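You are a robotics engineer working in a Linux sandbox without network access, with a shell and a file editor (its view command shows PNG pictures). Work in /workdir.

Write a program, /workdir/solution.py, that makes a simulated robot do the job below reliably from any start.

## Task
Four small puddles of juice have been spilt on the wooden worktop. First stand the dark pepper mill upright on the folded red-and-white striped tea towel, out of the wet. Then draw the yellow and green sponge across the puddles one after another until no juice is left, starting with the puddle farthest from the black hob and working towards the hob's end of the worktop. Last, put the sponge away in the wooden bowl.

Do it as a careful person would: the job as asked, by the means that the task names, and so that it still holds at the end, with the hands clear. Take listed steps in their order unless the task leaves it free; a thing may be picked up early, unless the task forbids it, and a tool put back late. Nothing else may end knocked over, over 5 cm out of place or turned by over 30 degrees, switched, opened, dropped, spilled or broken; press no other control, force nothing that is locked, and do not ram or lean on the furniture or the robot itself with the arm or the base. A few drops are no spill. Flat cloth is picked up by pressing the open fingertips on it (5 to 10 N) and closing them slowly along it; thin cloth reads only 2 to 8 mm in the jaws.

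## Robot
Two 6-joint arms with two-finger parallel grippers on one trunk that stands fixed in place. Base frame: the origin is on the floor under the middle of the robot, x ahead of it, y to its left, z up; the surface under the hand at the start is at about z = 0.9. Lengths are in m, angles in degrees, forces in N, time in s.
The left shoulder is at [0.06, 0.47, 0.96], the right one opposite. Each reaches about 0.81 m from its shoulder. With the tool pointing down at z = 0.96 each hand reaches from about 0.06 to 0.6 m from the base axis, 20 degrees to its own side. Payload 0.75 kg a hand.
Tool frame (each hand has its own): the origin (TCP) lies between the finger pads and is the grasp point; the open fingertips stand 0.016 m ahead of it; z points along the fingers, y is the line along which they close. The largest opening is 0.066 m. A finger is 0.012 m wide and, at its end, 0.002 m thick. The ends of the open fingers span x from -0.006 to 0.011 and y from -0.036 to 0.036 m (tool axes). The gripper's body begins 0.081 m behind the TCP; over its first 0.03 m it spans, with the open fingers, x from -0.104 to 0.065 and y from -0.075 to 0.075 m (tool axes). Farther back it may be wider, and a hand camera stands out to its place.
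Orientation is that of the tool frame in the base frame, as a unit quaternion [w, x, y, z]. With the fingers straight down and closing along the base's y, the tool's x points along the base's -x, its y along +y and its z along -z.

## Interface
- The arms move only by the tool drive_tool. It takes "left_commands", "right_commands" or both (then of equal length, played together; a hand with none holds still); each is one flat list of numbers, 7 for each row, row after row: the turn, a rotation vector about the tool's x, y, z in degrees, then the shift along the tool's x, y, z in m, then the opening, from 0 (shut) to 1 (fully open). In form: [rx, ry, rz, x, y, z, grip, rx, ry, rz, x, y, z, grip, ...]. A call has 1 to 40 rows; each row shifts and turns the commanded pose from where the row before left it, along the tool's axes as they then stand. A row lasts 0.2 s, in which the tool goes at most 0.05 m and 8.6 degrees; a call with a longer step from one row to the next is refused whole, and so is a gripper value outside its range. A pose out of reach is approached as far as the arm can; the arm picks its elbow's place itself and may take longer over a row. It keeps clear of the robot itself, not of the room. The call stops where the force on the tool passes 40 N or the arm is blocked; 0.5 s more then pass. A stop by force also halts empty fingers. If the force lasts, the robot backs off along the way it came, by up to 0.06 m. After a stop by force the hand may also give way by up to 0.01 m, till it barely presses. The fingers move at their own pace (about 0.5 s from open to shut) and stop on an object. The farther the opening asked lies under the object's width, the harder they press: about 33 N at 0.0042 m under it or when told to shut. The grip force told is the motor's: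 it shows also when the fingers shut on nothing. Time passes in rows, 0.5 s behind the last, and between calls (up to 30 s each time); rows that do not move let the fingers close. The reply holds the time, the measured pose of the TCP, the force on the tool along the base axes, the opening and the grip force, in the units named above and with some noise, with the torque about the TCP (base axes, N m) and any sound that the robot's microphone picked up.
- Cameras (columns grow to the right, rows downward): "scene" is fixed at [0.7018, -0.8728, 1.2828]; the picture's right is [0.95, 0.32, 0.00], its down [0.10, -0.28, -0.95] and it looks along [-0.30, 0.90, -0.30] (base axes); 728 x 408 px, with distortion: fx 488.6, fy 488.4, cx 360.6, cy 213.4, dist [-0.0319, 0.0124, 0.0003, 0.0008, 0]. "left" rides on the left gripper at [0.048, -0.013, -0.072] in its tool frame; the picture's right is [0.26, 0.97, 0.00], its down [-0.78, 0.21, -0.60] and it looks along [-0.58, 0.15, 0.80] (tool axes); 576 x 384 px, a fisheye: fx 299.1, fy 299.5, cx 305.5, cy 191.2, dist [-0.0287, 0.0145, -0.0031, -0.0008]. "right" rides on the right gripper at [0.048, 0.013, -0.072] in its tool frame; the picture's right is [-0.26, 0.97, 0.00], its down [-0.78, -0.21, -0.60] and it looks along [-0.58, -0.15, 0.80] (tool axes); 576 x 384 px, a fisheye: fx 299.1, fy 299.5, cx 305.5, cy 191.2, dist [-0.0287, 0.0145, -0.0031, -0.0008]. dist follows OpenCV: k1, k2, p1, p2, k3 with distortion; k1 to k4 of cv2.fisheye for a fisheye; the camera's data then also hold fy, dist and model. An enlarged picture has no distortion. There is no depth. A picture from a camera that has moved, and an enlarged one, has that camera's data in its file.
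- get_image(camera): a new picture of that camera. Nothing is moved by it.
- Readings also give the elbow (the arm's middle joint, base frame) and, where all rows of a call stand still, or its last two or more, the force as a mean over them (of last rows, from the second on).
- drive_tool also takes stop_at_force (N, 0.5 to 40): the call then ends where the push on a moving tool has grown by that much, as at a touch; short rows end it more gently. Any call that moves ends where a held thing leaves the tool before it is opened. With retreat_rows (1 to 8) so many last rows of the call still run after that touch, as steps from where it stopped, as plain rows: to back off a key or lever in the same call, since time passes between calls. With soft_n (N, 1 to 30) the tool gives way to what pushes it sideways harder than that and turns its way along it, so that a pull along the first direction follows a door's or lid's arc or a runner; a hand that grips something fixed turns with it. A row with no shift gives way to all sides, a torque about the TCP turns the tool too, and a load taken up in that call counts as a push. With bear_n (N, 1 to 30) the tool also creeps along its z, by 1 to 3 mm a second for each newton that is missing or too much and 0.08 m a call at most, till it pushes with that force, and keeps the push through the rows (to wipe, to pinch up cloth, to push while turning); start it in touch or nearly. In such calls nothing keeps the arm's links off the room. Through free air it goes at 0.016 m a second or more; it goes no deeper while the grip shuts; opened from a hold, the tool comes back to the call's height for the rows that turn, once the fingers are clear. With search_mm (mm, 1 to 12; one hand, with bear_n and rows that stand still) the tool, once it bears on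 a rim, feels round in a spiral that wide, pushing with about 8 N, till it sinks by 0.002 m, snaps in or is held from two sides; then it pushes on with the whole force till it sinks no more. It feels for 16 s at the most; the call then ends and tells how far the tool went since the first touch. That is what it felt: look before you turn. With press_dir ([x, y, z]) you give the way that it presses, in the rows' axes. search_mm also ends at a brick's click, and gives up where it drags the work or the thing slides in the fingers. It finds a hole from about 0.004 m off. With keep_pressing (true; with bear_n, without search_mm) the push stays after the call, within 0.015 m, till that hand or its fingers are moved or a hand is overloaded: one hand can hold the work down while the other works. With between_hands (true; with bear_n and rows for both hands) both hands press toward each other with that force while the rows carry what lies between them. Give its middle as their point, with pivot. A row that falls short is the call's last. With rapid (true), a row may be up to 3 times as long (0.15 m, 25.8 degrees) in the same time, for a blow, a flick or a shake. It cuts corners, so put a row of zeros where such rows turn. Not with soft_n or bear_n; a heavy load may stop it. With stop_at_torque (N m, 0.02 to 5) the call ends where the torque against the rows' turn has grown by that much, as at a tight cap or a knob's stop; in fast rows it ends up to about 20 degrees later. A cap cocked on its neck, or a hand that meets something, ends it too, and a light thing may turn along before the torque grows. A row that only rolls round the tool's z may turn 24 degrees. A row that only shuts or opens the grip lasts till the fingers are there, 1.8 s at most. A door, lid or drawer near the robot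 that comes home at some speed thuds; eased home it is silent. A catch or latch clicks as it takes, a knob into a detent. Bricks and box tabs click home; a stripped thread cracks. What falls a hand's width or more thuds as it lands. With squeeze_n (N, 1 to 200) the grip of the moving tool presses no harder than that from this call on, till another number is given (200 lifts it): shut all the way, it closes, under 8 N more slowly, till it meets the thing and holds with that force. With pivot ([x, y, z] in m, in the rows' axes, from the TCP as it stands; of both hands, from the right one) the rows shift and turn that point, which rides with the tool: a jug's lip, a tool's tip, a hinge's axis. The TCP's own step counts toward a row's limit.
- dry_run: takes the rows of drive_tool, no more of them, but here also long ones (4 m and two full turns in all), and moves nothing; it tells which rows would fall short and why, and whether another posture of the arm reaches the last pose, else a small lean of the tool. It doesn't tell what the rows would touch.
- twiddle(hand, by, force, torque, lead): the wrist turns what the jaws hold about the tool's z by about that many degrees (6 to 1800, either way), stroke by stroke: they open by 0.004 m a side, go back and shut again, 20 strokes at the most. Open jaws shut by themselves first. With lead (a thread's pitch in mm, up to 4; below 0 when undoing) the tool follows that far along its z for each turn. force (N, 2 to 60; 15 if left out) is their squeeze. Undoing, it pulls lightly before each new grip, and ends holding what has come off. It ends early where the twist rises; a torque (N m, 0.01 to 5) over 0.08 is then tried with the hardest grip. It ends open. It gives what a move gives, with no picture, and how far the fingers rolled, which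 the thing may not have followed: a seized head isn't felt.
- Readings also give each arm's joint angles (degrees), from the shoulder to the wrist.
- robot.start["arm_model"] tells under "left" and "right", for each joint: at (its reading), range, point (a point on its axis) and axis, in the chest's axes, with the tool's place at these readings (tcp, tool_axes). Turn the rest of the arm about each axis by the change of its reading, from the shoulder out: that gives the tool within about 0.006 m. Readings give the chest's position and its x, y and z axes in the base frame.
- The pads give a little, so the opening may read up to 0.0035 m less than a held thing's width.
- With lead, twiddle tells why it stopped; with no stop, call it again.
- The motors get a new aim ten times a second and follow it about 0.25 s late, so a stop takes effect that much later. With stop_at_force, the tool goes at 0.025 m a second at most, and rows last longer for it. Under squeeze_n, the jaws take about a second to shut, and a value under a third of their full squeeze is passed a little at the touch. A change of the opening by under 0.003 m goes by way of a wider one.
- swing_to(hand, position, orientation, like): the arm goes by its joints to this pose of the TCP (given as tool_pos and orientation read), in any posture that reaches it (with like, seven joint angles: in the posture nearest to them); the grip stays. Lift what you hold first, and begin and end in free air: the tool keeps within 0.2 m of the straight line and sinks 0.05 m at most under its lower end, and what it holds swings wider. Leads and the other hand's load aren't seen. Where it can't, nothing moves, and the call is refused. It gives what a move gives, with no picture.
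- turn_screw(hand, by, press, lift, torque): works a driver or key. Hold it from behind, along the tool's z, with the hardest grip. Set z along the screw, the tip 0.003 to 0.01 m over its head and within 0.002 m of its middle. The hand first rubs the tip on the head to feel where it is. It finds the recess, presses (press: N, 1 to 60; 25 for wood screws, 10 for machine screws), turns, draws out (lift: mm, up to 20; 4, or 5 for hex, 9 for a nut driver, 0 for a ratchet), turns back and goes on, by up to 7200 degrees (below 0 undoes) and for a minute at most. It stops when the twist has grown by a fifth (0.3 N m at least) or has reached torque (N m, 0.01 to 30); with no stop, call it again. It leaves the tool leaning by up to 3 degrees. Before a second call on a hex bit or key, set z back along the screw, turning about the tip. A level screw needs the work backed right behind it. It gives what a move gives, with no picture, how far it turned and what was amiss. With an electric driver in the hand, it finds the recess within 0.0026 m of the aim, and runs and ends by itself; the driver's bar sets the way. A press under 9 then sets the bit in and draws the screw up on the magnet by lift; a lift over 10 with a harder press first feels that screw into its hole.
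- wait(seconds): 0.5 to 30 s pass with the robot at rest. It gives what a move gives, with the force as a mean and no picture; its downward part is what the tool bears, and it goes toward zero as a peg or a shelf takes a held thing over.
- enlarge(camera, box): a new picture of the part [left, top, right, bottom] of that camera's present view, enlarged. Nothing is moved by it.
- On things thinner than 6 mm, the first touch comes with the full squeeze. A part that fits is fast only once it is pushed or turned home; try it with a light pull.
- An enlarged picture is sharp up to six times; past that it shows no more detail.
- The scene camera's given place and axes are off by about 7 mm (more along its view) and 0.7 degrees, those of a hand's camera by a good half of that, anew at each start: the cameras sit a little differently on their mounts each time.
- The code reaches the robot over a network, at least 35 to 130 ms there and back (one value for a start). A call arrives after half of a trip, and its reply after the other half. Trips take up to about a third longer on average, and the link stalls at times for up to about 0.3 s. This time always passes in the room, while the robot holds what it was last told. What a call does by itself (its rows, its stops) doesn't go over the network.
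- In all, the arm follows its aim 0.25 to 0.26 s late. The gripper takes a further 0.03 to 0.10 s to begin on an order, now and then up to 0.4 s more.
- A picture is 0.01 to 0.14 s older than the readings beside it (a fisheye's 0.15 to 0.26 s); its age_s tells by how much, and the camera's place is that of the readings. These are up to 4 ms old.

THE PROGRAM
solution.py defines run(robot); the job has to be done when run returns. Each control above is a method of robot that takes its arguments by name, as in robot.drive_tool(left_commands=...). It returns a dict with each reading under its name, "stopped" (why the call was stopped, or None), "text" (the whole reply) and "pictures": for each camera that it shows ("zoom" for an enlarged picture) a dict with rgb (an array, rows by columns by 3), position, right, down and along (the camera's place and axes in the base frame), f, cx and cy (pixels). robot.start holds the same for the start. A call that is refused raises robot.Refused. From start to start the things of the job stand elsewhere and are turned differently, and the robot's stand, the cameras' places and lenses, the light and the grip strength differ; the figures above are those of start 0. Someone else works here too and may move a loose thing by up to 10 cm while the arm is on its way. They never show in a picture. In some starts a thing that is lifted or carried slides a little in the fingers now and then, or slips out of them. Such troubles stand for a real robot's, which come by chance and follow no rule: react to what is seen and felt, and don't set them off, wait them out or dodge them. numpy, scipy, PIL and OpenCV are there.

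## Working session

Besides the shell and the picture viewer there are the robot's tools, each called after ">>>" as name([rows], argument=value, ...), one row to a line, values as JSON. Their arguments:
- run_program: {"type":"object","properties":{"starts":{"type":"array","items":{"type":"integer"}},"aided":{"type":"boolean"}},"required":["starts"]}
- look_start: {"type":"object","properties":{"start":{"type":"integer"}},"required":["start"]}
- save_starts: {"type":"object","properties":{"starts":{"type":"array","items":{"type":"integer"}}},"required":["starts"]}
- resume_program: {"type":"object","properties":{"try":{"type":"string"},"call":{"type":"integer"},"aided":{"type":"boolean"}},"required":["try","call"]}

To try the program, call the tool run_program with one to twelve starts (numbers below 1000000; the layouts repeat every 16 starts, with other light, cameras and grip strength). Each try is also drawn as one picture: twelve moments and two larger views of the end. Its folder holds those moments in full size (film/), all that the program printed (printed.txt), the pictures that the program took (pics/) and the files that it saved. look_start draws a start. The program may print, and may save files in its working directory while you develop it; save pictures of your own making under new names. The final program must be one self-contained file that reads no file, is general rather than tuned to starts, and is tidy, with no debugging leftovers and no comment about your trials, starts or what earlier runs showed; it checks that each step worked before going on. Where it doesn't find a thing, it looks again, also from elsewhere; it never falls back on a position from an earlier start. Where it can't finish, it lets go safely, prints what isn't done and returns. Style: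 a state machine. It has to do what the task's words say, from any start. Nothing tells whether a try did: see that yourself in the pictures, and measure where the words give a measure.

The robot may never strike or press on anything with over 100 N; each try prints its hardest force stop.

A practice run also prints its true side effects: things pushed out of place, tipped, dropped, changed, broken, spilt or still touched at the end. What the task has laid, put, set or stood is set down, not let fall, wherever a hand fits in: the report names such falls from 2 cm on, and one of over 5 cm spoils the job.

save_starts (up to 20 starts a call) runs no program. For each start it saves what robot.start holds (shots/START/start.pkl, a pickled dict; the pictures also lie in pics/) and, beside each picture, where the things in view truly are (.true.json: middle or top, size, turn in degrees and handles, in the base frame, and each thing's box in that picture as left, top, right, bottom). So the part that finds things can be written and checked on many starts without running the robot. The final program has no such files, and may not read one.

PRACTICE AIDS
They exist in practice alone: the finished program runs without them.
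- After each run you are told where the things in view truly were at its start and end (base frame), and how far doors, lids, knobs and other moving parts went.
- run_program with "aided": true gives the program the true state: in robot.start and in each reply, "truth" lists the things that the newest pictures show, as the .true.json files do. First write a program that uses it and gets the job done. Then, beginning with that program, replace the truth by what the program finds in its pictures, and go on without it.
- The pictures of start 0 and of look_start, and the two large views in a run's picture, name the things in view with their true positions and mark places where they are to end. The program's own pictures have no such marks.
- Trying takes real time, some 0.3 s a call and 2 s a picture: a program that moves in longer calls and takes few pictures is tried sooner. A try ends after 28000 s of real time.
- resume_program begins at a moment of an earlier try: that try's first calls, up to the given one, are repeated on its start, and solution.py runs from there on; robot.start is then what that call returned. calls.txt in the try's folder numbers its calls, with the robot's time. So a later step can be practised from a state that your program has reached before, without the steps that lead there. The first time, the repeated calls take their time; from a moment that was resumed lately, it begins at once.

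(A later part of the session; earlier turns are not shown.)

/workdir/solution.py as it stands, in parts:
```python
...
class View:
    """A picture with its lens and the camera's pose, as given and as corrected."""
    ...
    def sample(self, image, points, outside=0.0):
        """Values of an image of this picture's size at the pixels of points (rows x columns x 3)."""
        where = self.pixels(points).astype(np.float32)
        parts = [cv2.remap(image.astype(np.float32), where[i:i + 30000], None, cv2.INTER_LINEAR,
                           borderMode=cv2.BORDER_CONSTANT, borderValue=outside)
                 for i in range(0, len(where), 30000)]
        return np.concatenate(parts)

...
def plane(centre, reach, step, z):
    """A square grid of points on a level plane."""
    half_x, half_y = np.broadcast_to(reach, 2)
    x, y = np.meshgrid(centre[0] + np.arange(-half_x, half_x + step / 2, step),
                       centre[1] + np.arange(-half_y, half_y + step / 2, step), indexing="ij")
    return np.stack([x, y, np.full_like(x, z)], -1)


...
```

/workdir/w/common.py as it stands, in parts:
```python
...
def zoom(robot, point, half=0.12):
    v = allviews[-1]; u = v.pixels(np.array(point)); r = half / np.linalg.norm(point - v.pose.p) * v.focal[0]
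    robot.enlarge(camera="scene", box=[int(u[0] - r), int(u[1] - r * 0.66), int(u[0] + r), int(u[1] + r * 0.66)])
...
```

>>> run_program(starts=[300,301,302,303,304,305,306,307])

```text
start 300: the program ran to its end; ended at 381 s after 200 calls; force stops 0; side effects: none; picture: runs/049_start300/film.png
truly, at the start (base frame, m): pepper mill middle [0.582, 0.222, 0.937], turned -40.0 degrees; folded tea towel middle [0.38, 0.301, 0.908], turned 75.0 degrees; sponge middle [0.63, 0.003, 0.916]; wooden bowl middle [0.564, -0.306, 0.931], turned -41.0 degrees
truly, at the end (base frame, m): pepper mill middle [0.388, 0.3, 0.954], turned -42.0 degrees; folded tea towel middle [0.38, 0.301, 0.908], turned 75.0 degrees; sponge middle [0.565, -0.307, 0.937]; wooden bowl middle [0.564, -0.306, 0.931], turned -41.0 degrees; head of the pepper mill middle [0.388, 0.3, 1.021], turned to 0.0 degrees (shut 0.0, open 360.0); kitchen scale tare button middle [0.534, -0.575, 0.919], slid to -0.0 (shut 0.0, open 0.002); ramekin middle [0.57, -0.71, 0.923], turned -90.0 degrees; kitchen scale middle [0.62, -0.52, 0.909], turned -90.0 degrees
truly, parts that move: kitchen scale tare button slides from 0 (shut) to 2 (open) mm: -0 at the start, -0 to -0 on the way, -0 at the end; head of the pepper mill turns from 0 (shut) to 360 (open) degrees: 0 at the start, 0 to 0 on the way, 0 at the end; right double base unit door turns from 0 (shut) to 108 (open) degrees: 0 at the start, 0 to 0 on the way, 0 at the end
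grip_sponge: a finger caught on the sponge's edge
Done.

start 301: the program ran to its end; ended at 339 s after 176 calls; force stops 0; side effects: none; picture: runs/049_start301/film.png
truly, at the start (base frame, m): pepper mill middle [0.632, 0.272, 0.937], turned -40.0 degrees; folded tea towel middle [0.385, 0.37, 0.908], turned -49.0 degrees; sponge middle [0.617, 0.036, 0.916]; wooden bowl middle [0.635, -0.222, 0.931], turned -81.0 degrees; kitchen scale tare button middle [0.584, -0.525, 0.919], slid to -0.0 (shut 0.0, open 0.002); ramekin middle [0.62, -0.66, 0.923], turned -90.0 degrees; kitchen scale middle [0.67, -0.47, 0.909], turned -90.0 degrees
truly, at the end (base frame, m): pepper mill middle [0.384, 0.368, 0.954], turned -38.0 degrees; folded tea towel middle [0.385, 0.37, 0.908], turned -49.0 degrees; sponge middle [0.632, -0.223, 0.937]; wooden bowl middle [0.635, -0.222, 0.931], turned -81.0 degrees; head of the pepper mill middle [0.384, 0.368, 1.021], turned to -0.0 degrees (shut 0.0, open 360.0); kitchen scale tare button middle [0.584, -0.525, 0.919], slid to -0.0 (shut 0.0, open 0.002)
truly, parts that move: kitchen scale tare button slides from 0 (shut) to 2 (open) mm: -0 at the start, -0 to -0 on the way, -0 at the end; head of the pepper mill turns from 0 (shut) to 360 (open) degrees: 0 at the start, 0 to 0 on the way, -0 at the end; right double base unit door turns from 0 (shut) to 108 (open) degrees: 0 at the start, 0 to 0 on the way, 0 at the end
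Done.

start 302: the program ran to its end; ended at 290 s after 166 calls; force stops 0; side effects: none; picture: runs/049_start302/film.png
truly, at the start (base frame, m): pepper mill middle [0.582, 0.122, 0.937], turned -40.0 degrees; folded tea towel middle [0.369, 0.316, 0.908], turned -127.0 degrees; sponge middle [0.592, -0.08, 0.916]; wooden bowl middle [0.576, -0.303, 0.931], turned -13.0 degrees; head of the pepper mill middle [0.582, 0.122, 1.004], turned to 0.0 degrees (shut 0.0, open 360.0)
truly, at the end (base frame, m): pepper mill middle [0.374, 0.315, 0.954], turned -33.0 degrees; folded tea towel middle [0.369, 0.316, 0.908], turned -127.0 degrees; sponge middle [0.579, -0.303, 0.937]; wooden bowl middle [0.576, -0.303, 0.931], turned -13.0 degrees; head of the pepper mill middle [0.374, 0.315, 1.021], turned to -0.0 degrees (shut 0.0, open 360.0); top of the pepper mill middle [0.374, 0.315, 0.989], turned -33.0 degrees; kitchen scale tare button middle [0.534, -0.675, 0.919], slid to -0.0 (shut 0.0, open 0.002)
truly, parts that move: head of the pepper mill turns from 0 (shut) to 360 (open) degrees: 0 at the start, 0 to 0 on the way, -0 at the end; kitchen scale tare button slides from 0 (shut) to 2 (open) mm: -0 at the start, -0 to -0 on the way, -0 at the end; right double base unit door turns from 0 (shut) to 108 (open) degrees: 0 at the start, 0 to 0 on the way, 0 at the end
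Done.

start 303: the program ran to its end; ended at 291 s after 160 calls; force stops 0; side effects: none; picture: runs/049_start303/film.png
truly, at the start (base frame, m): pepper mill middle [0.582, 0.122, 0.937], turned -40.0 degrees; folded tea towel middle [0.395, 0.262, 0.908], turned 123.0 degrees; sponge middle [0.571, -0.17, 0.916]; wooden bowl middle [0.485, -0.428, 0.931], turned 175.0 degrees
truly, at the end (base frame, m): pepper mill middle [0.395, 0.258, 0.954], turned -40.0 degrees; folded tea towel middle [0.395, 0.262, 0.908], turned 123.0 degrees; sponge middle [0.487, -0.427, 0.937]; wooden bowl middle [0.485, -0.428, 0.931], turned 175.0 degrees; head of the pepper mill middle [0.395, 0.258, 1.021], turned to -0.0 degrees (shut 0.0, open 360.0); kitchen scale tare button middle [0.534, -0.675, 0.919], slid to -0.0 (shut 0.0, open 0.002)
truly, parts that move: kitchen scale tare button slides from 0 (shut) to 2 (open) mm: -0 at the start, -0 to -0 on the way, -0 at the end; head of the pepper mill turns from 0 (shut) to 360 (open) degrees: 0 at the start, 0 to 0 on the way, -0 at the end; right double base unit door turns from 0 (shut) to 108 (open) degrees: 0 at the start, 0 to 0 on the way, 0 at the end
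Done.

start 304: the program ran to its end; ended at 293 s after 160 calls; force stops 0; side effects: none; picture: runs/049_start304/film.png
truly, at the start (base frame, m): pepper mill middle [0.632, 0.222, 0.937], turned -40.0 degrees; folded tea towel middle [0.445, 0.328, 0.908], turned -1.0 degrees; sponge middle [0.632, -0.012, 0.916]; wooden bowl middle [0.581, -0.324, 0.931], turned -74.0 degrees
truly, at the end (base frame, m): pepper mill middle [0.451, 0.323, 0.954], turned -37.0 degrees; folded tea towel middle [0.445, 0.328, 0.908], turned 0.0 degrees; sponge middle [0.578, -0.325, 0.937]; wooden bowl middle [0.581, -0.324, 0.931], turned -74.0 degrees; head of the pepper mill middle [0.451, 0.323, 1.021], turned to -0.0 degrees (shut 0.0, open 360.0); kitchen scale tare button middle [0.584, -0.575, 0.919], slid to -0.0 (shut 0.0, open 0.002)
truly, parts that move: kitchen scale tare button slides from 0 (shut) to 2 (open) mm: -0 at the start, -0 to -0 on the way, -0 at the end; head of the pepper mill turns from 0 (shut) to 360 (open) degrees: 0 at the start, 0 to 0 on the way, -0 at the end; right double base unit door turns from 0 (shut) to 108 (open) degrees: 0 at the start, 0 to 0 on the way, 0 at the end
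Done.

start 305: the program ran to its end; ended at 290 s after 160 calls; force stops 0; side effects: none; picture: runs/049_start305/film.png
truly, at the start (base frame, m): pepper mill middle [0.632, 0.172, 0.937], turned -40.0 degrees; folded tea towel middle [0.466, 0.298, 0.908], turned -144.0 degrees; sponge middle [0.607, -0.064, 0.916]; wooden bowl middle [0.625, -0.279, 0.931], turned 102.0 degrees
truly, at the end (base frame, m): pepper mill middle [0.472, 0.297, 0.954], turned -36.0 degrees; folded tea towel middle [0.466, 0.298, 0.908], turned -144.0 degrees; sponge middle [0.623, -0.282, 0.937]; wooden bowl middle [0.625, -0.279, 0.931], turned 102.0 degrees; head of the pepper mill middle [0.472, 0.297, 1.021], turned to 0.0 degrees (shut 0.0, open 360.0); kitchen scale tare button middle [0.584, -0.625, 0.919], slid to -0.0 (shut 0.0, open 0.002)
truly, parts that move: kitchen scale tare button slides from 0 (shut) to 2 (open) mm: -0 at the start, -0 to -0 on the way, -0 at the end; head of the pepper mill turns from 0 (shut) to 360 (open) degrees: 0 at the start, 0 to 0 on the way, 0 at the end; right double base unit door turns from 0 (shut) to 108 (open) degrees: 0 at the start, 0 to 0 on the way, 0 at the end
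Done.

start 306: the program ran to its end; ended at 353 s after 182 calls; force stops 0; side effects: none; picture: runs/049_start306/film.png
truly, at the start (base frame, m): pepper mill middle [0.582, 0.272, 0.937], turned -40.0 degrees; folded tea towel middle [0.314, 0.436, 0.908], turned 119.0 degrees; sponge middle [0.534, 0.118, 0.916]; wooden bowl middle [0.508, -0.27, 0.931], turned 150.0 degrees; kitchen scale tare button middle [0.534, -0.525, 0.919], slid to -0.0 (shut 0.0, open 0.002); kitchen scale middle [0.62, -0.47, 0.909], turned -90.0 degrees; ramekin middle [0.57, -0.66, 0.923], turned -90.0 degrees
truly, at the end (base frame, m): pepper mill middle [0.318, 0.438, 0.954], turned -25.0 degrees; folded tea towel middle [0.314, 0.436, 0.908], turned 119.0 degrees; sponge middle [0.505, -0.272, 0.937]; wooden bowl middle [0.508, -0.27, 0.931], turned 150.0 degrees; head of the pepper mill middle [0.318, 0.438, 1.021], turned to -0.0 degrees (shut 0.0, open 360.0); kitchen scale tare button middle [0.534, -0.525, 0.919], slid to -0.0 (shut 0.0, open 0.002); ramekin middle [0.57, -0.66, 0.923], turned -90.0 degrees; kitchen scale middle [0.62, -0.47, 0.909], turned -90.0 degrees
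truly, parts that move: kitchen scale tare button slides from 0 (shut) to 2 (open) mm: -0 at the start, -0 to -0 on the way, -0 at the end; head of the pepper mill turns from 0 (shut) to 360 (open) degrees: 0 at the start, 0 to 0 on the way, -0 at the end; right double base unit door turns from 0 (shut) to 108 (open) degrees: 0 at the start, 0 to 0 on the way, 0 at the end
Done.

start 307: the program ran to its end; ended at 317 s after 176 calls; force stops 0; side effects: none; picture: runs/049_start307/film.png
truly, at the start (base frame, m): pepper mill middle [0.582, 0.122, 0.937], turned -40.0 degrees; folded tea towel middle [0.386, 0.285, 0.908], turned -151.0 degrees; sponge middle [0.581, -0.177, 0.916]; wooden bowl middle [0.566, -0.352, 0.931], turned -98.0 degrees
truly, at the end (base frame, m): pepper mill middle [0.389, 0.279, 0.954], turned -36.0 degrees; folded tea towel middle [0.386, 0.285, 0.908], turned -151.0 degrees; sponge middle [0.568, -0.35, 0.937]; wooden bowl middle [0.566, -0.352, 0.931], turned -99.0 degrees; head of the pepper mill middle [0.389, 0.279, 1.021], turned to 0.0 degrees (shut 0.0, open 360.0); top of the pepper mill middle [0.389, 0.279, 0.989], turned -36.0 degrees; kitchen scale tare button middle [0.534, -0.675, 0.919], slid to -0.0 (shut 0.0, open 0.002)
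truly, parts that move: head of the pepper mill turns from 0 (shut) to 360 (open) degrees: 0 at the start, 0 to 0 on the way, 0 at the end; kitchen scale tare button slides from 0 (shut) to 2 (open) mm: -0 at the start, -0 to -0 on the way, -0 at the end; right double base unit door turns from 0 (shut) to 108 (open) degrees: 0 at the start, 0 to 0 on the way, 0 at the end
Done.
```

View /workdir/runs/049_start300/film.png

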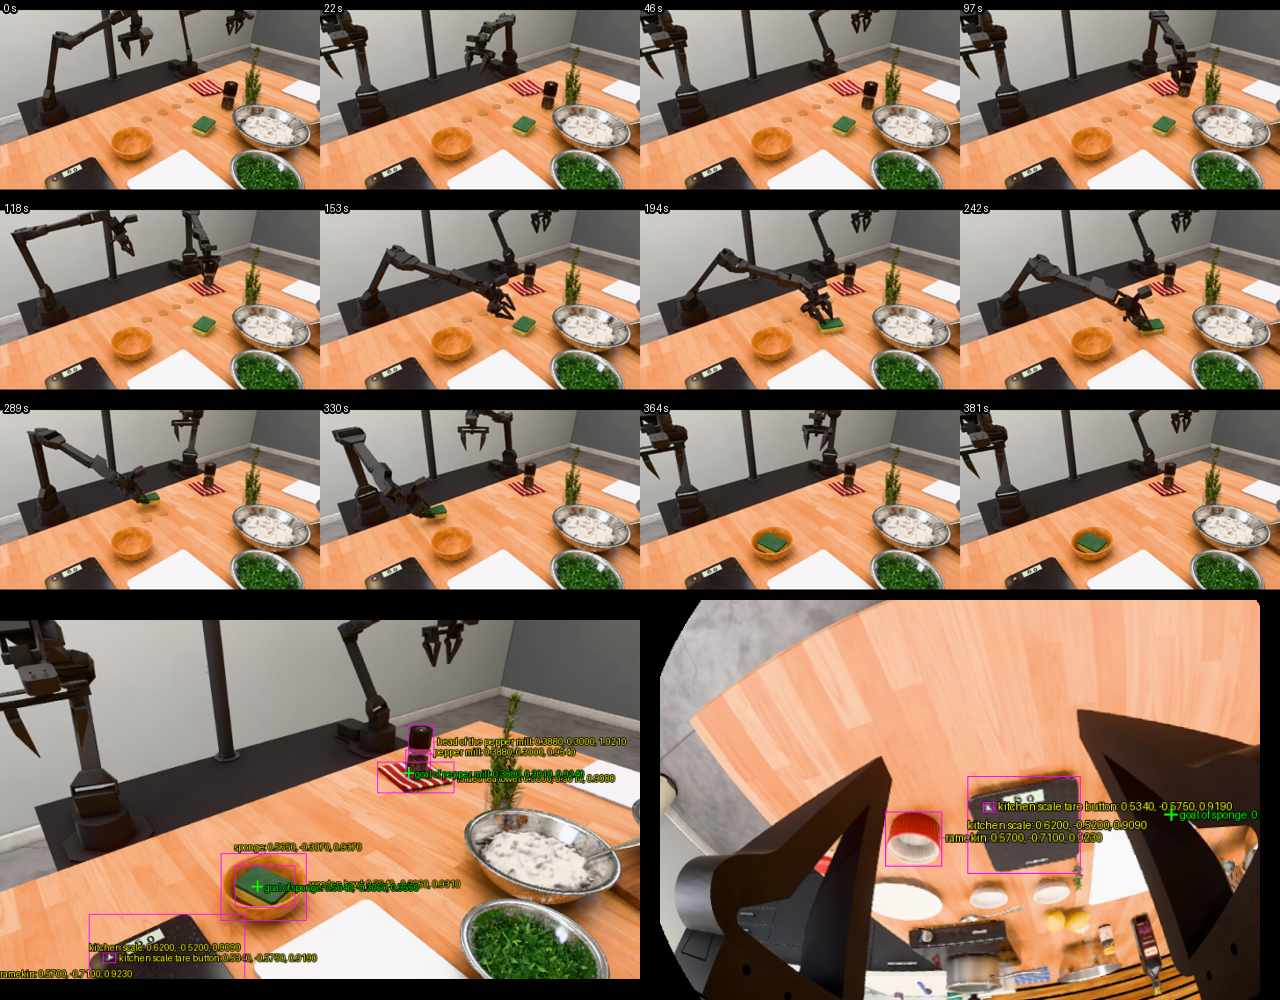

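```bash
cd /workdir/runs/049_start300 && ls . film && ls pics | wc -l && ls pics | head -40 && head -30 calls.txt | cut -c1-200; python3 -c "
from PIL import Image
import glob
for f in sorted(glob.glob('film/*.png')): print(f, Image.open(f).size)"
```

```text
.:
calls.txt
film
film.png
pics
printed.txt
solution.py

film:
00_0s.png
01_22s.png
02_46s.png
03_97s.png
04_118s.png
05_153s.png
06_194s.png
07_242s.png
08_289s.png
09_330s.png
10_364s.png
11_381s.png
146
000_left.json
000_left.png
000_right.json
000_right.png
000_scene.json
000_scene.png
006_scene.json
006_scene.png
008_left.json
008_left.png
010_left.json
010_left.png
013_left.json
013_left.png
015_left.json
015_left.png
018_left.json
018_left.png
022_right.json
022_right.png
024_right.json
024_right.png
027_right.json
027_right.png
029_right.json
029_right.png
032_right.json
032_right.png
038_left.json
038_left.png
041_left.json
041_left.png
048_left.json
048_left.png
050_left.json
050_left.png
053_left.json
053_left.png
055_left.json
055_left.png
1 0.8 s swing_to
2 1.6 s swing_to
3 4.2 s drive_tool
4 8.9 s drive_tool
5 9.0 s get_image
6 10.4 s drive_tool
7 10.5 s get_image
8 13.1 s drive_tool
9 13.2 s get_image
10 16.0 s drive_tool
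11 16.1 s get_image
12 18.9 s drive_tool
13 19.0 s get_image
14 21.8 s drive_tool
15 21.9 s get_image
16 27.6 s drive_tool
17 28.9 s drive_tool
18 29.0 s get_image
19 31.6 s drive_tool
20 31.7 s get_image
21 34.5 s drive_tool
22 34.6 s get_image
23 37.4 s drive_tool
24 37.5 s get_image
25 40.3 s drive_tool
26 40.4 s get_image
27 46.1 s drive_tool
28 77.5 s drive_tool
29 81.7 s drive_tool
30 81.8 s get_image
film/00_0s.png (640, 400)
film/01_22s.png (640, 400)
film/02_46s.png (640, 400)
film/03_97s.png (640, 400)
film/04_118s.png (640, 400)
film/05_153s.png (640, 400)
film/06_194s.png (640, 400)
film/07_242s.png (640, 400)
film/08_289s.png (640, 400)
film/09_330s.png (640, 400)
film/10_364s.png (640, 400)
film/11_381s.png (640, 400)
```

```bash
cd /workdir && cat runs/049_start300/pics/006_scene.json | head -c 700; echo; ls runs/049_start301/pics/*.png | xargs -n1 basename | tr '\n' ' '; cat > w/verify.py <<'EOF'
import sys,glob,json,cv2,numpy as np,os
sys.path.insert(0,'/workdir')
from solution import View,plane
def load(p):
    d=json.load(open(p[:-4]+'.json')); d['rgb']=cv2.imread(p)[...,::-1]; return View(d)
rows=[]
for run in sys.argv[2:]:
    run=glob.glob('/workdir/runs/'+run+'*')[0]
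    pics=sorted(glob.glob(run+'/pics/*.png')); names=[os.path.basename(p) for p in pics]
    after=[p for i,p in enumerate(pics) if p.endswith('scene.png') and i+1<len(pics) and 'zoom' in names[i+1]]
    scenes=[p for p in pics if p.endswith('scene.png')]
    grid=plane((0.44,-0.03),(0.14,0.27),0.0018,0.9)[::-1,::-1]
    tiles=[]
    for p in [scenes[1]]+after[:5]+[scenes[-1]]:
        v=load(p); t=np.clip(v.sample(v.rgb,grid),0,255).astype(np.uint8)[...,::-1].copy()
        cv2.putText(t,run[-3:]+' '+os.path.basename(p)[:3],(2,12),0,0.4,(0,0,0),1); tiles.append(t)
    while len(tiles)<6: tiles.insert(-1,0*tiles[0])
    if len(tiles)>6: print(run,'has',len(after),'checks'); tiles=tiles[:5]+tiles[-1:]
    rows.append(np.hstack(tiles))
cv2.imwrite(sys.argv[1],np.vstack(rows))
EOF
python3 w/verify.py w/a.png 049_start30{0..7}
```

```text
{"position": [1.094, -0.5816, 1.4703], "right": [0.6131, 0.79, 0.0], "down": [0.4065, -0.3155, -0.8574], "along": [-0.6774, 0.5257, -0.5146], "f": 491.0, "cx": 360.6, "cy": 213.4, "fy": 490.8, "dist": [-0.0319, 0.0124, 0.0003, 0.0008, 0], "model": "radial", "age_s": 0.069}
000_left.png 000_right.png 000_scene.png 006_scene.png 008_left.png 010_left.png 013_left.png 015_left.png 018_left.png 022_right.png 024_right.png 027_right.png 029_right.png 032_right.png 038_left.png 041_left.png 048_left.png 050_left.png 053_left.png 055_left.png 057_left.png 059_left.png 062_left.png 064_left.png 066_left.png 068_left.png 071_left.png 073_left.png 076_right.png 077_scene.png 078_left.png 093_left.png 094_right.png 095_scene.png 099_left.png 101_left.png 111_left.png 115_right.png 117_right.png 136_left.png 137_scene.png 138_zoom.png 139_zoom.png 148_left.png 149_scene.png 150_zoom.png 151_zoom.png 160_left.png 161_scene.png 162_zoom.png 163_zoom.png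 172_left.png 173_scene.png 174_zoom.png 175_zoom.png 177_left.png 178_scene.png 180_left.png 181_scene.png 188_right.png 190_right.png 194_left.png 195_scene.png 196_left.png 197_scene.png 199_left.png 200_right.png 201_scene.png 
```

View /workdir/w/a.png

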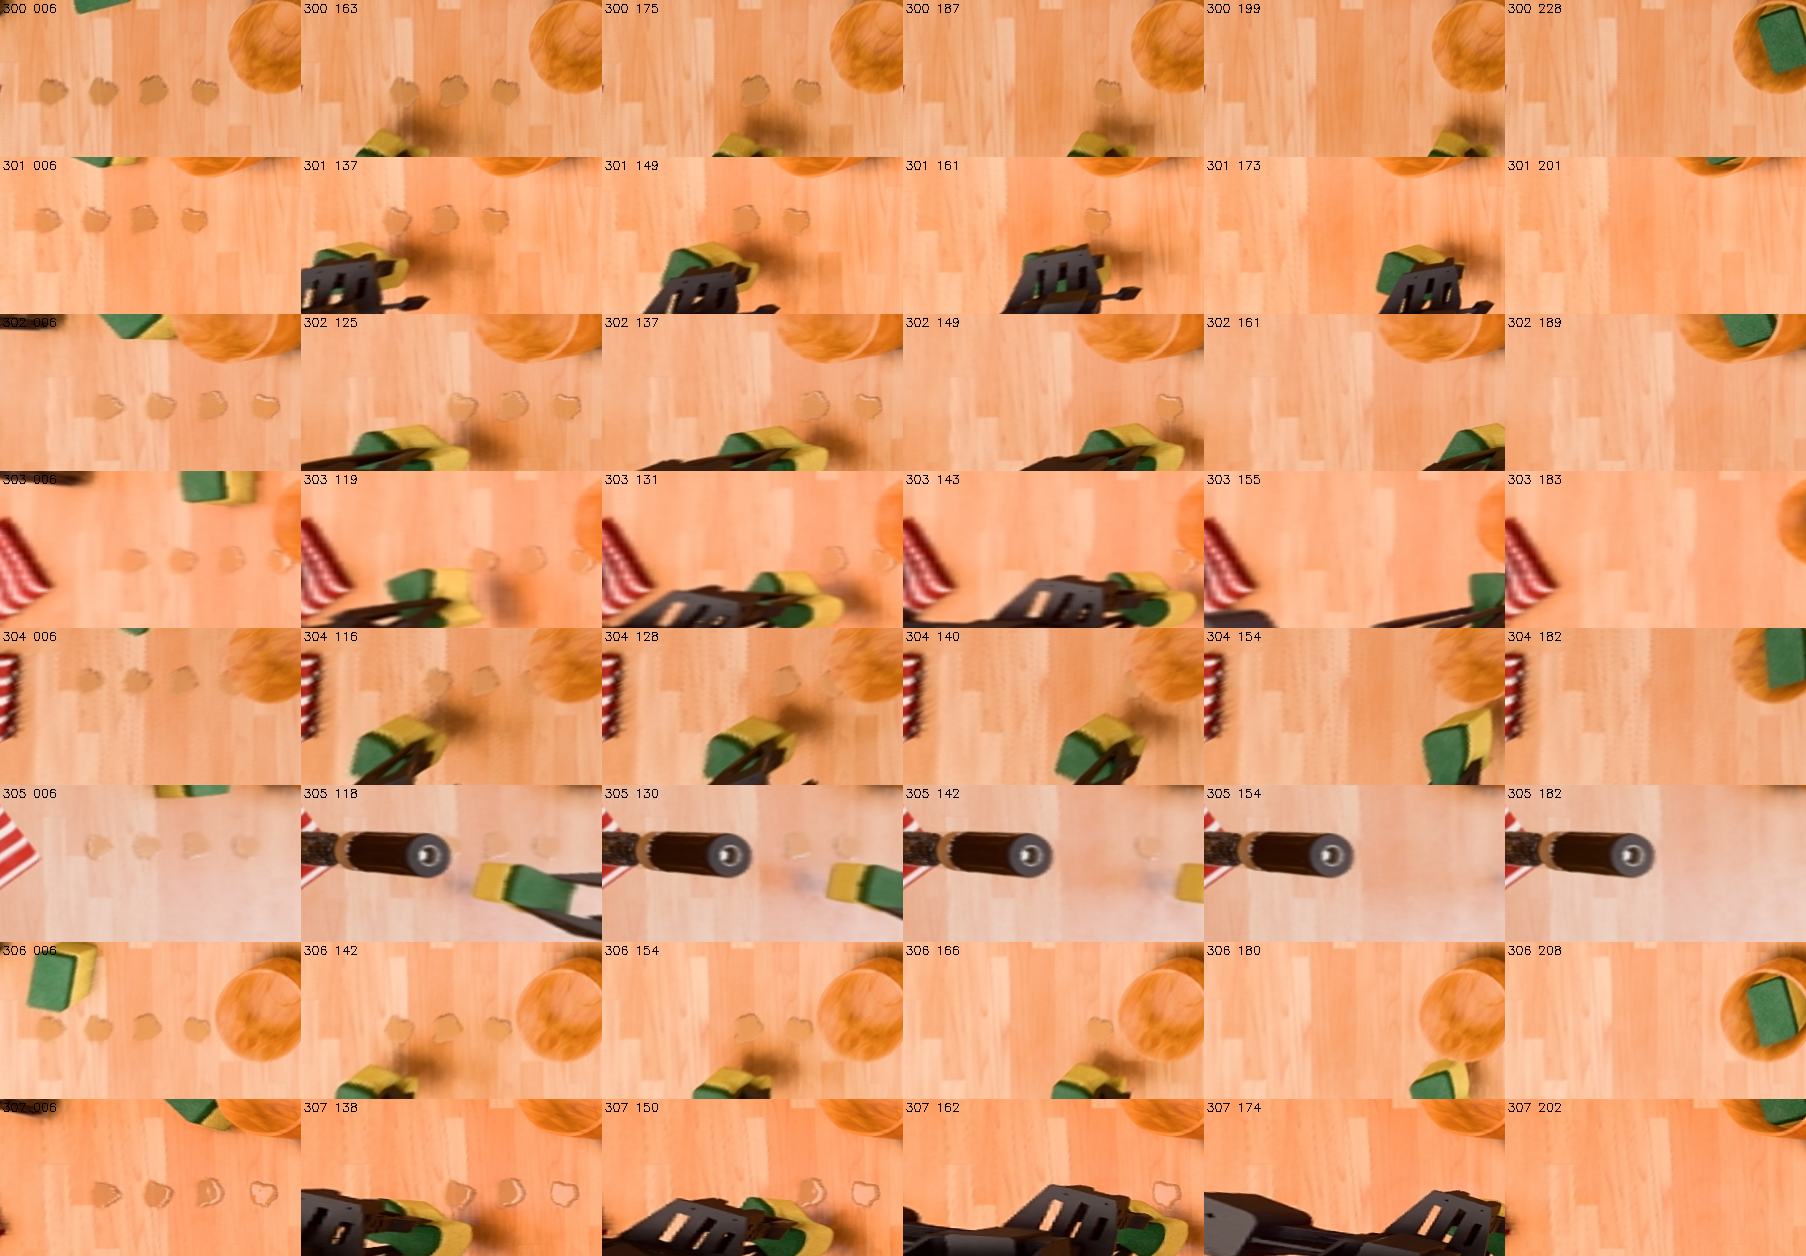

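>>> run_program(starts=[308,309,310,311,312,313,314,315])

```text
start 308: the program ran to its end; ended at 328 s after 180 calls; force stops 0; side effects: none; picture: runs/050_start308/film.png
truly, at the start (base frame, m): pepper mill middle [0.582, 0.272, 0.937], turned -40.0 degrees; folded tea towel middle [0.395, 0.482, 0.908], turned 166.0 degrees; sponge middle [0.596, -0.048, 0.916]; wooden bowl middle [0.572, -0.246, 0.931], turned -86.0 degrees
truly, at the end (base frame, m): pepper mill middle [0.398, 0.479, 0.954], turned -18.0 degrees; folded tea towel middle [0.395, 0.482, 0.908], turned 166.0 degrees; sponge middle [0.572, -0.247, 0.937]; wooden bowl middle [0.572, -0.246, 0.931], turned -86.0 degrees; head of the pepper mill middle [0.398, 0.479, 1.021], turned to 0.0 degrees (shut 0.0, open 360.0); kitchen scale tare button middle [0.534, -0.525, 0.919], slid to -0.0 (shut 0.0, open 0.002); ramekin middle [0.57, -0.66, 0.923], turned -90.0 degrees
truly, parts that move: head of the pepper mill turns from 0 (shut) to 360 (open) degrees: 0 at the start, 0 to 0 on the way, 0 at the end; kitchen scale tare button slides from 0 (shut) to 2 (open) mm: -0 at the start, -0 to -0 on the way, -0 at the end; right double base unit door turns from 0 (shut) to 108 (open) degrees: 0 at the start, 0 to 0 on the way, 0 at the end
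Done.

start 309: the program ran to its end; ended at 291 s after 163 calls; force stops 0; side effects: none; picture: runs/050_start309/film.png
truly, at the start (base frame, m): pepper mill middle [0.582, 0.222, 0.937], turned -40.0 degrees; folded tea towel middle [0.403, 0.397, 0.908], turned 19.0 degrees; sponge middle [0.551, 0.038, 0.916]; wooden bowl middle [0.509, -0.316, 0.931], turned 138.0 degrees
truly, at the end (base frame, m): pepper mill middle [0.408, 0.393, 0.954], turned -27.0 degrees; folded tea towel middle [0.403, 0.397, 0.908], turned 19.0 degrees; sponge middle [0.507, -0.317, 0.937]; wooden bowl middle [0.509, -0.316, 0.931], turned 138.0 degrees; head of the pepper mill middle [0.408, 0.393, 1.021], turned to 0.0 degrees (shut 0.0, open 360.0); kitchen scale tare button middle [0.534, -0.575, 0.919], slid to -0.0 (shut 0.0, open 0.002); kitchen scale middle [0.62, -0.52, 0.909], turned -90.0 degrees; ramekin middle [0.57, -0.71, 0.923], turned -90.0 degrees
truly, parts that move: head of the pepper mill turns from 0 (shut) to 360 (open) degrees: 0 at the start, 0 to 0 on the way, 0 at the end; kitchen scale tare button slides from 0 (shut) to 2 (open) mm: -0 at the start, -0 to -0 on the way, -0 at the end; right double base unit door turns from 0 (shut) to 108 (open) degrees: 0 at the start, 0 to 0 on the way, 0 at the end
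Done.

start 310: the program ran to its end; ended at 335 s after 188 calls; force stops 0; side effects: none; picture: runs/050_start310/film.png
truly, at the start (base frame, m): pepper mill middle [0.632, 0.172, 0.937], turned -40.0 degrees; folded tea towel middle [0.355, 0.323, 0.908], turned -15.0 degrees; sponge middle [0.64, 0.052, 0.916]; wooden bowl middle [0.618, -0.358, 0.931], turned -88.0 degrees
truly, at the end (base frame, m): pepper mill middle [0.38, 0.307, 0.954], turned -26.0 degrees; folded tea towel middle [0.355, 0.323, 0.908], turned -15.0 degrees; sponge middle [0.618, -0.362, 0.937]; wooden bowl middle [0.618, -0.358, 0.931], turned -88.0 degrees; head of the pepper mill middle [0.38, 0.307, 1.021], turned to -5.1 degrees (shut 0.0, open 360.0); kitchen scale tare button middle [0.584, -0.625, 0.919], slid to -0.0 (shut 0.0, open 0.002)
truly, parts that move: kitchen scale tare button slides from 0 (shut) to 2 (open) mm: -0 at the start, -0 to -0 on the way, -0 at the end; head of the pepper mill turns from 0 (shut) to 360 (open) degrees: 0 at the start, -5.1 to 0 on the way, -5.1 at the end; right double base unit door turns from 0 (shut) to 108 (open) degrees: 0 at the start, 0 to 0 on the way, 0 at the end; top drawer slides from 0 (shut) to 495 (open) mm: 0 at the start, 0 to 0 on the way, 0 at the end
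Done.

start 311: the program ran to its end; ended at 321 s after 170 calls; force stops 0; side effects: none; picture: runs/050_start311/film.png
truly, at the start (base frame, m): pepper mill middle [0.582, 0.222, 0.937], turned -40.0 degrees; folded tea towel middle [0.423, 0.383, 0.908], turned 159.0 degrees; sponge middle [0.577, -0.051, 0.916]; wooden bowl middle [0.585, -0.23, 0.931], turned -90.0 degrees
truly, at the end (base frame, m): pepper mill middle [0.424, 0.379, 0.954], turned -29.0 degrees; folded tea towel middle [0.423, 0.383, 0.908], turned 159.0 degrees; sponge middle [0.583, -0.231, 0.937]; wooden bowl middle [0.585, -0.23, 0.931], turned -90.0 degrees; head of the pepper mill middle [0.424, 0.379, 1.021], turned to -0.0 degrees (shut 0.0, open 360.0); kitchen scale tare button middle [0.534, -0.575, 0.919], slid to -0.0 (shut 0.0, open 0.002); kitchen scale middle [0.62, -0.52, 0.909], turned -90.0 degrees; ramekin middle [0.57, -0.71, 0.923], turned -90.0 degrees
truly, parts that move: kitchen scale tare button slides from 0 (shut) to 2 (open) mm: -0 at the start, -0 to -0 on the way, -0 at the end; head of the pepper mill turns from 0 (shut) to 360 (open) degrees: 0 at the start, 0 to 0 on the way, -0 at the end; right double base unit door turns from 0 (shut) to 108 (open) degrees: 0 at the start, 0 to 0 on the way, 0 at the end
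Done.

start 312: the program ran to its end; ended at 294 s after 160 calls; force stops 0; side effects: none; picture: runs/050_start312/film.png
truly, at the start (base frame, m): pepper mill middle [0.582, 0.122, 0.937], turned -40.0 degrees; folded tea towel middle [0.401, 0.2, 0.908], turned 118.0 degrees; sponge middle [0.622, -0.183, 0.916]; wooden bowl middle [0.575, -0.37, 0.931], turned -173.0 degrees; head of the pepper mill middle [0.582, 0.122, 1.004], turned to 0.0 degrees (shut 0.0, open 360.0)
truly, at the end (base frame, m): pepper mill middle [0.399, 0.197, 0.954], turned -46.0 degrees; folded tea towel middle [0.401, 0.2, 0.908], turned 118.0 degrees; sponge middle [0.573, -0.371, 0.937]; wooden bowl middle [0.575, -0.37, 0.931], turned -173.0 degrees; head of the pepper mill middle [0.399, 0.197, 1.021], turned to 0.0 degrees (shut 0.0, open 360.0); kitchen scale tare button middle [0.534, -0.675, 0.919], slid to -0.0 (shut 0.0, open 0.002)
truly, parts that move: head of the pepper mill turns from 0 (shut) to 360 (open) degrees: 0 at the start, 0 to 0 on the way, 0 at the end; kitchen scale tare button slides from 0 (shut) to 2 (open) mm: -0 at the start, -0 to -0 on the way, -0 at the end; right double base unit door turns from 0 (shut) to 108 (open) degrees: 0 at the start, 0 to 0 on the way, 0 at the end
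Done.

start 313: the program ran to its end; ended at 318 s after 173 calls; force stops 0; side effects: none; picture: runs/050_start313/film.png
truly, at the start (base frame, m): pepper mill middle [0.582, 0.122, 0.937], turned -40.0 degrees; folded tea towel middle [0.409, 0.296, 0.908], turned 23.0 degrees; sponge middle [0.563, -0.11, 0.916]; wooden bowl middle [0.471, -0.399, 0.931], turned -3.0 degrees; head of the pepper mill middle [0.582, 0.122, 1.004], turned to 0.0 degrees (shut 0.0, open 360.0); top of the pepper mill middle [0.582, 0.122, 0.972], turned -40.0 degrees
truly, at the end (base frame, m): pepper mill middle [0.414, 0.292, 0.954], turned -34.0 degrees; folded tea towel middle [0.409, 0.296, 0.908], turned 23.0 degrees; sponge middle [0.472, -0.394, 0.938]; wooden bowl middle [0.471, -0.399, 0.931], turned -3.0 degrees; head of the pepper mill middle [0.414, 0.292, 1.021], turned to 0.0 degrees (shut 0.0, open 360.0); kitchen scale tare button middle [0.534, -0.675, 0.919], slid to -0.0 (shut 0.0, open 0.002)
truly, parts that move: head of the pepper mill turns from 0 (shut) to 360 (open) degrees: 0 at the start, 0 to 0 on the way, 0 at the end; kitchen scale tare button slides from 0 (shut) to 2 (open) mm: -0 at the start, -0 to -0 on the way, -0 at the end; right double base unit door turns from 0 (shut) to 108 (open) degrees: 0 at the start, 0 to 0 on the way, 0 at the end
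Done.

start 314: the program ran to its end; ended at 300 s after 171 calls; force stops 0; side effects: none; picture: runs/050_start314/film.png
truly, at the start (base frame, m): pepper mill middle [0.582, 0.222, 0.937], turned -40.0 degrees; folded tea towel middle [0.335, 0.4, 0.908], turned -99.0 degrees; sponge middle [0.541, -0.086, 0.916]; wooden bowl middle [0.489, -0.314, 0.931], turned 101.0 degrees
truly, at the end (base frame, m): pepper mill middle [0.343, 0.401, 0.954], turned -28.0 degrees; folded tea towel middle [0.335, 0.4, 0.908], turned -99.0 degrees; sponge middle [0.489, -0.312, 0.937]; wooden bowl middle [0.489, -0.314, 0.931], turned 101.0 degrees; head of the pepper mill middle [0.343, 0.401, 1.021], turned to -0.0 degrees (shut 0.0, open 360.0); kitchen scale tare button middle [0.534, -0.575, 0.919], slid to -0.0 (shut 0.0, open 0.002); ramekin middle [0.57, -0.71, 0.923], turned -90.0 degrees; kitchen scale middle [0.62, -0.52, 0.909], turned -90.0 degrees
truly, parts that move: head of the pepper mill turns from 0 (shut) to 360 (open) degrees: 0 at the start, 0 to 0 on the way, -0 at the end; kitchen scale tare button slides from 0 (shut) to 2 (open) mm: -0 at the start, -0 to -0 on the way, -0 at the end; right double base unit door turns from 0 (shut) to 108 (open) degrees: 0 at the start, 0 to 0 on the way, 0 at the end
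Done.

start 315: the program ran to its end; ended at 310 s after 167 calls; force stops 0; side effects: none; picture: runs/050_start315/film.png
truly, at the start (base frame, m): pepper mill middle [0.582, 0.272, 0.937], turned -40.0 degrees; folded tea towel middle [0.357, 0.408, 0.908], turned -158.0 degrees; sponge middle [0.618, 0.003, 0.916]; wooden bowl middle [0.584, -0.244, 0.931], turned -89.0 degrees
truly, at the end (base frame, m): pepper mill middle [0.363, 0.405, 0.954], turned -31.0 degrees; folded tea towel middle [0.357, 0.408, 0.908], turned -158.0 degrees; sponge middle [0.581, -0.246, 0.937]; wooden bowl middle [0.584, -0.244, 0.931], turned -89.0 degrees; head of the pepper mill middle [0.363, 0.405, 1.021], turned to 0.0 degrees (shut 0.0, open 360.0); kitchen scale tare button middle [0.534, -0.525, 0.919], slid to -0.0 (shut 0.0, open 0.002); ramekin middle [0.57, -0.66, 0.923], turned -90.0 degrees; kitchen scale middle [0.62, -0.47, 0.909], turned -90.0 degrees
truly, parts that move: head of the pepper mill turns from 0 (shut) to 360 (open) degrees: 0 at the start, 0 to 0 on the way, 0 at the end; kitchen scale tare button slides from 0 (shut) to 2 (open) mm: -0 at the start, -0 to -0 on the way, -0 at the end; right double base unit door turns from 0 (shut) to 108 (open) degrees: 0 at the start, 0 to 0 on the way, 0 at the end
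Done.
```

```bash
cd /workdir && cat > w/verify2.py <<'EOF'
import sys,glob,cv2,numpy as np,os
rows=[]
for run in sys.argv[2:]:
    run=glob.glob('/workdir/runs/'+run+'*')[0]
    z=sorted(glob.glob(run+'/pics/*zoom.png'))[::2]
    t=[cv2.resize(cv2.imread(p),(240,160),interpolation=cv2.INTER_AREA) for p in z]
    for p,i in zip(z,t): cv2.putText(i,run[-3:]+' '+os.path.basename(p)[:3],(2,12),0,0.4,(0,0,0),1)
    if len(t)!=4: print(run,len(t))
    t=(t+[0*t[0]]*4)[:4]
    rows.append(np.hstack(t))
if len(rows)%2: rows.append(0*rows[0])
h=len(rows)//2
cv2.imwrite(sys.argv[1],np.hstack([np.vstack(rows[:h]),np.vstack(rows[h:])]))
EOF
python3 w/verify.py w/a.png 050_start3{08..15}; python3 w/verify2.py w/b.png 049_start30{0..7} 050_start3{08..15}
```

```text
(no output)
```

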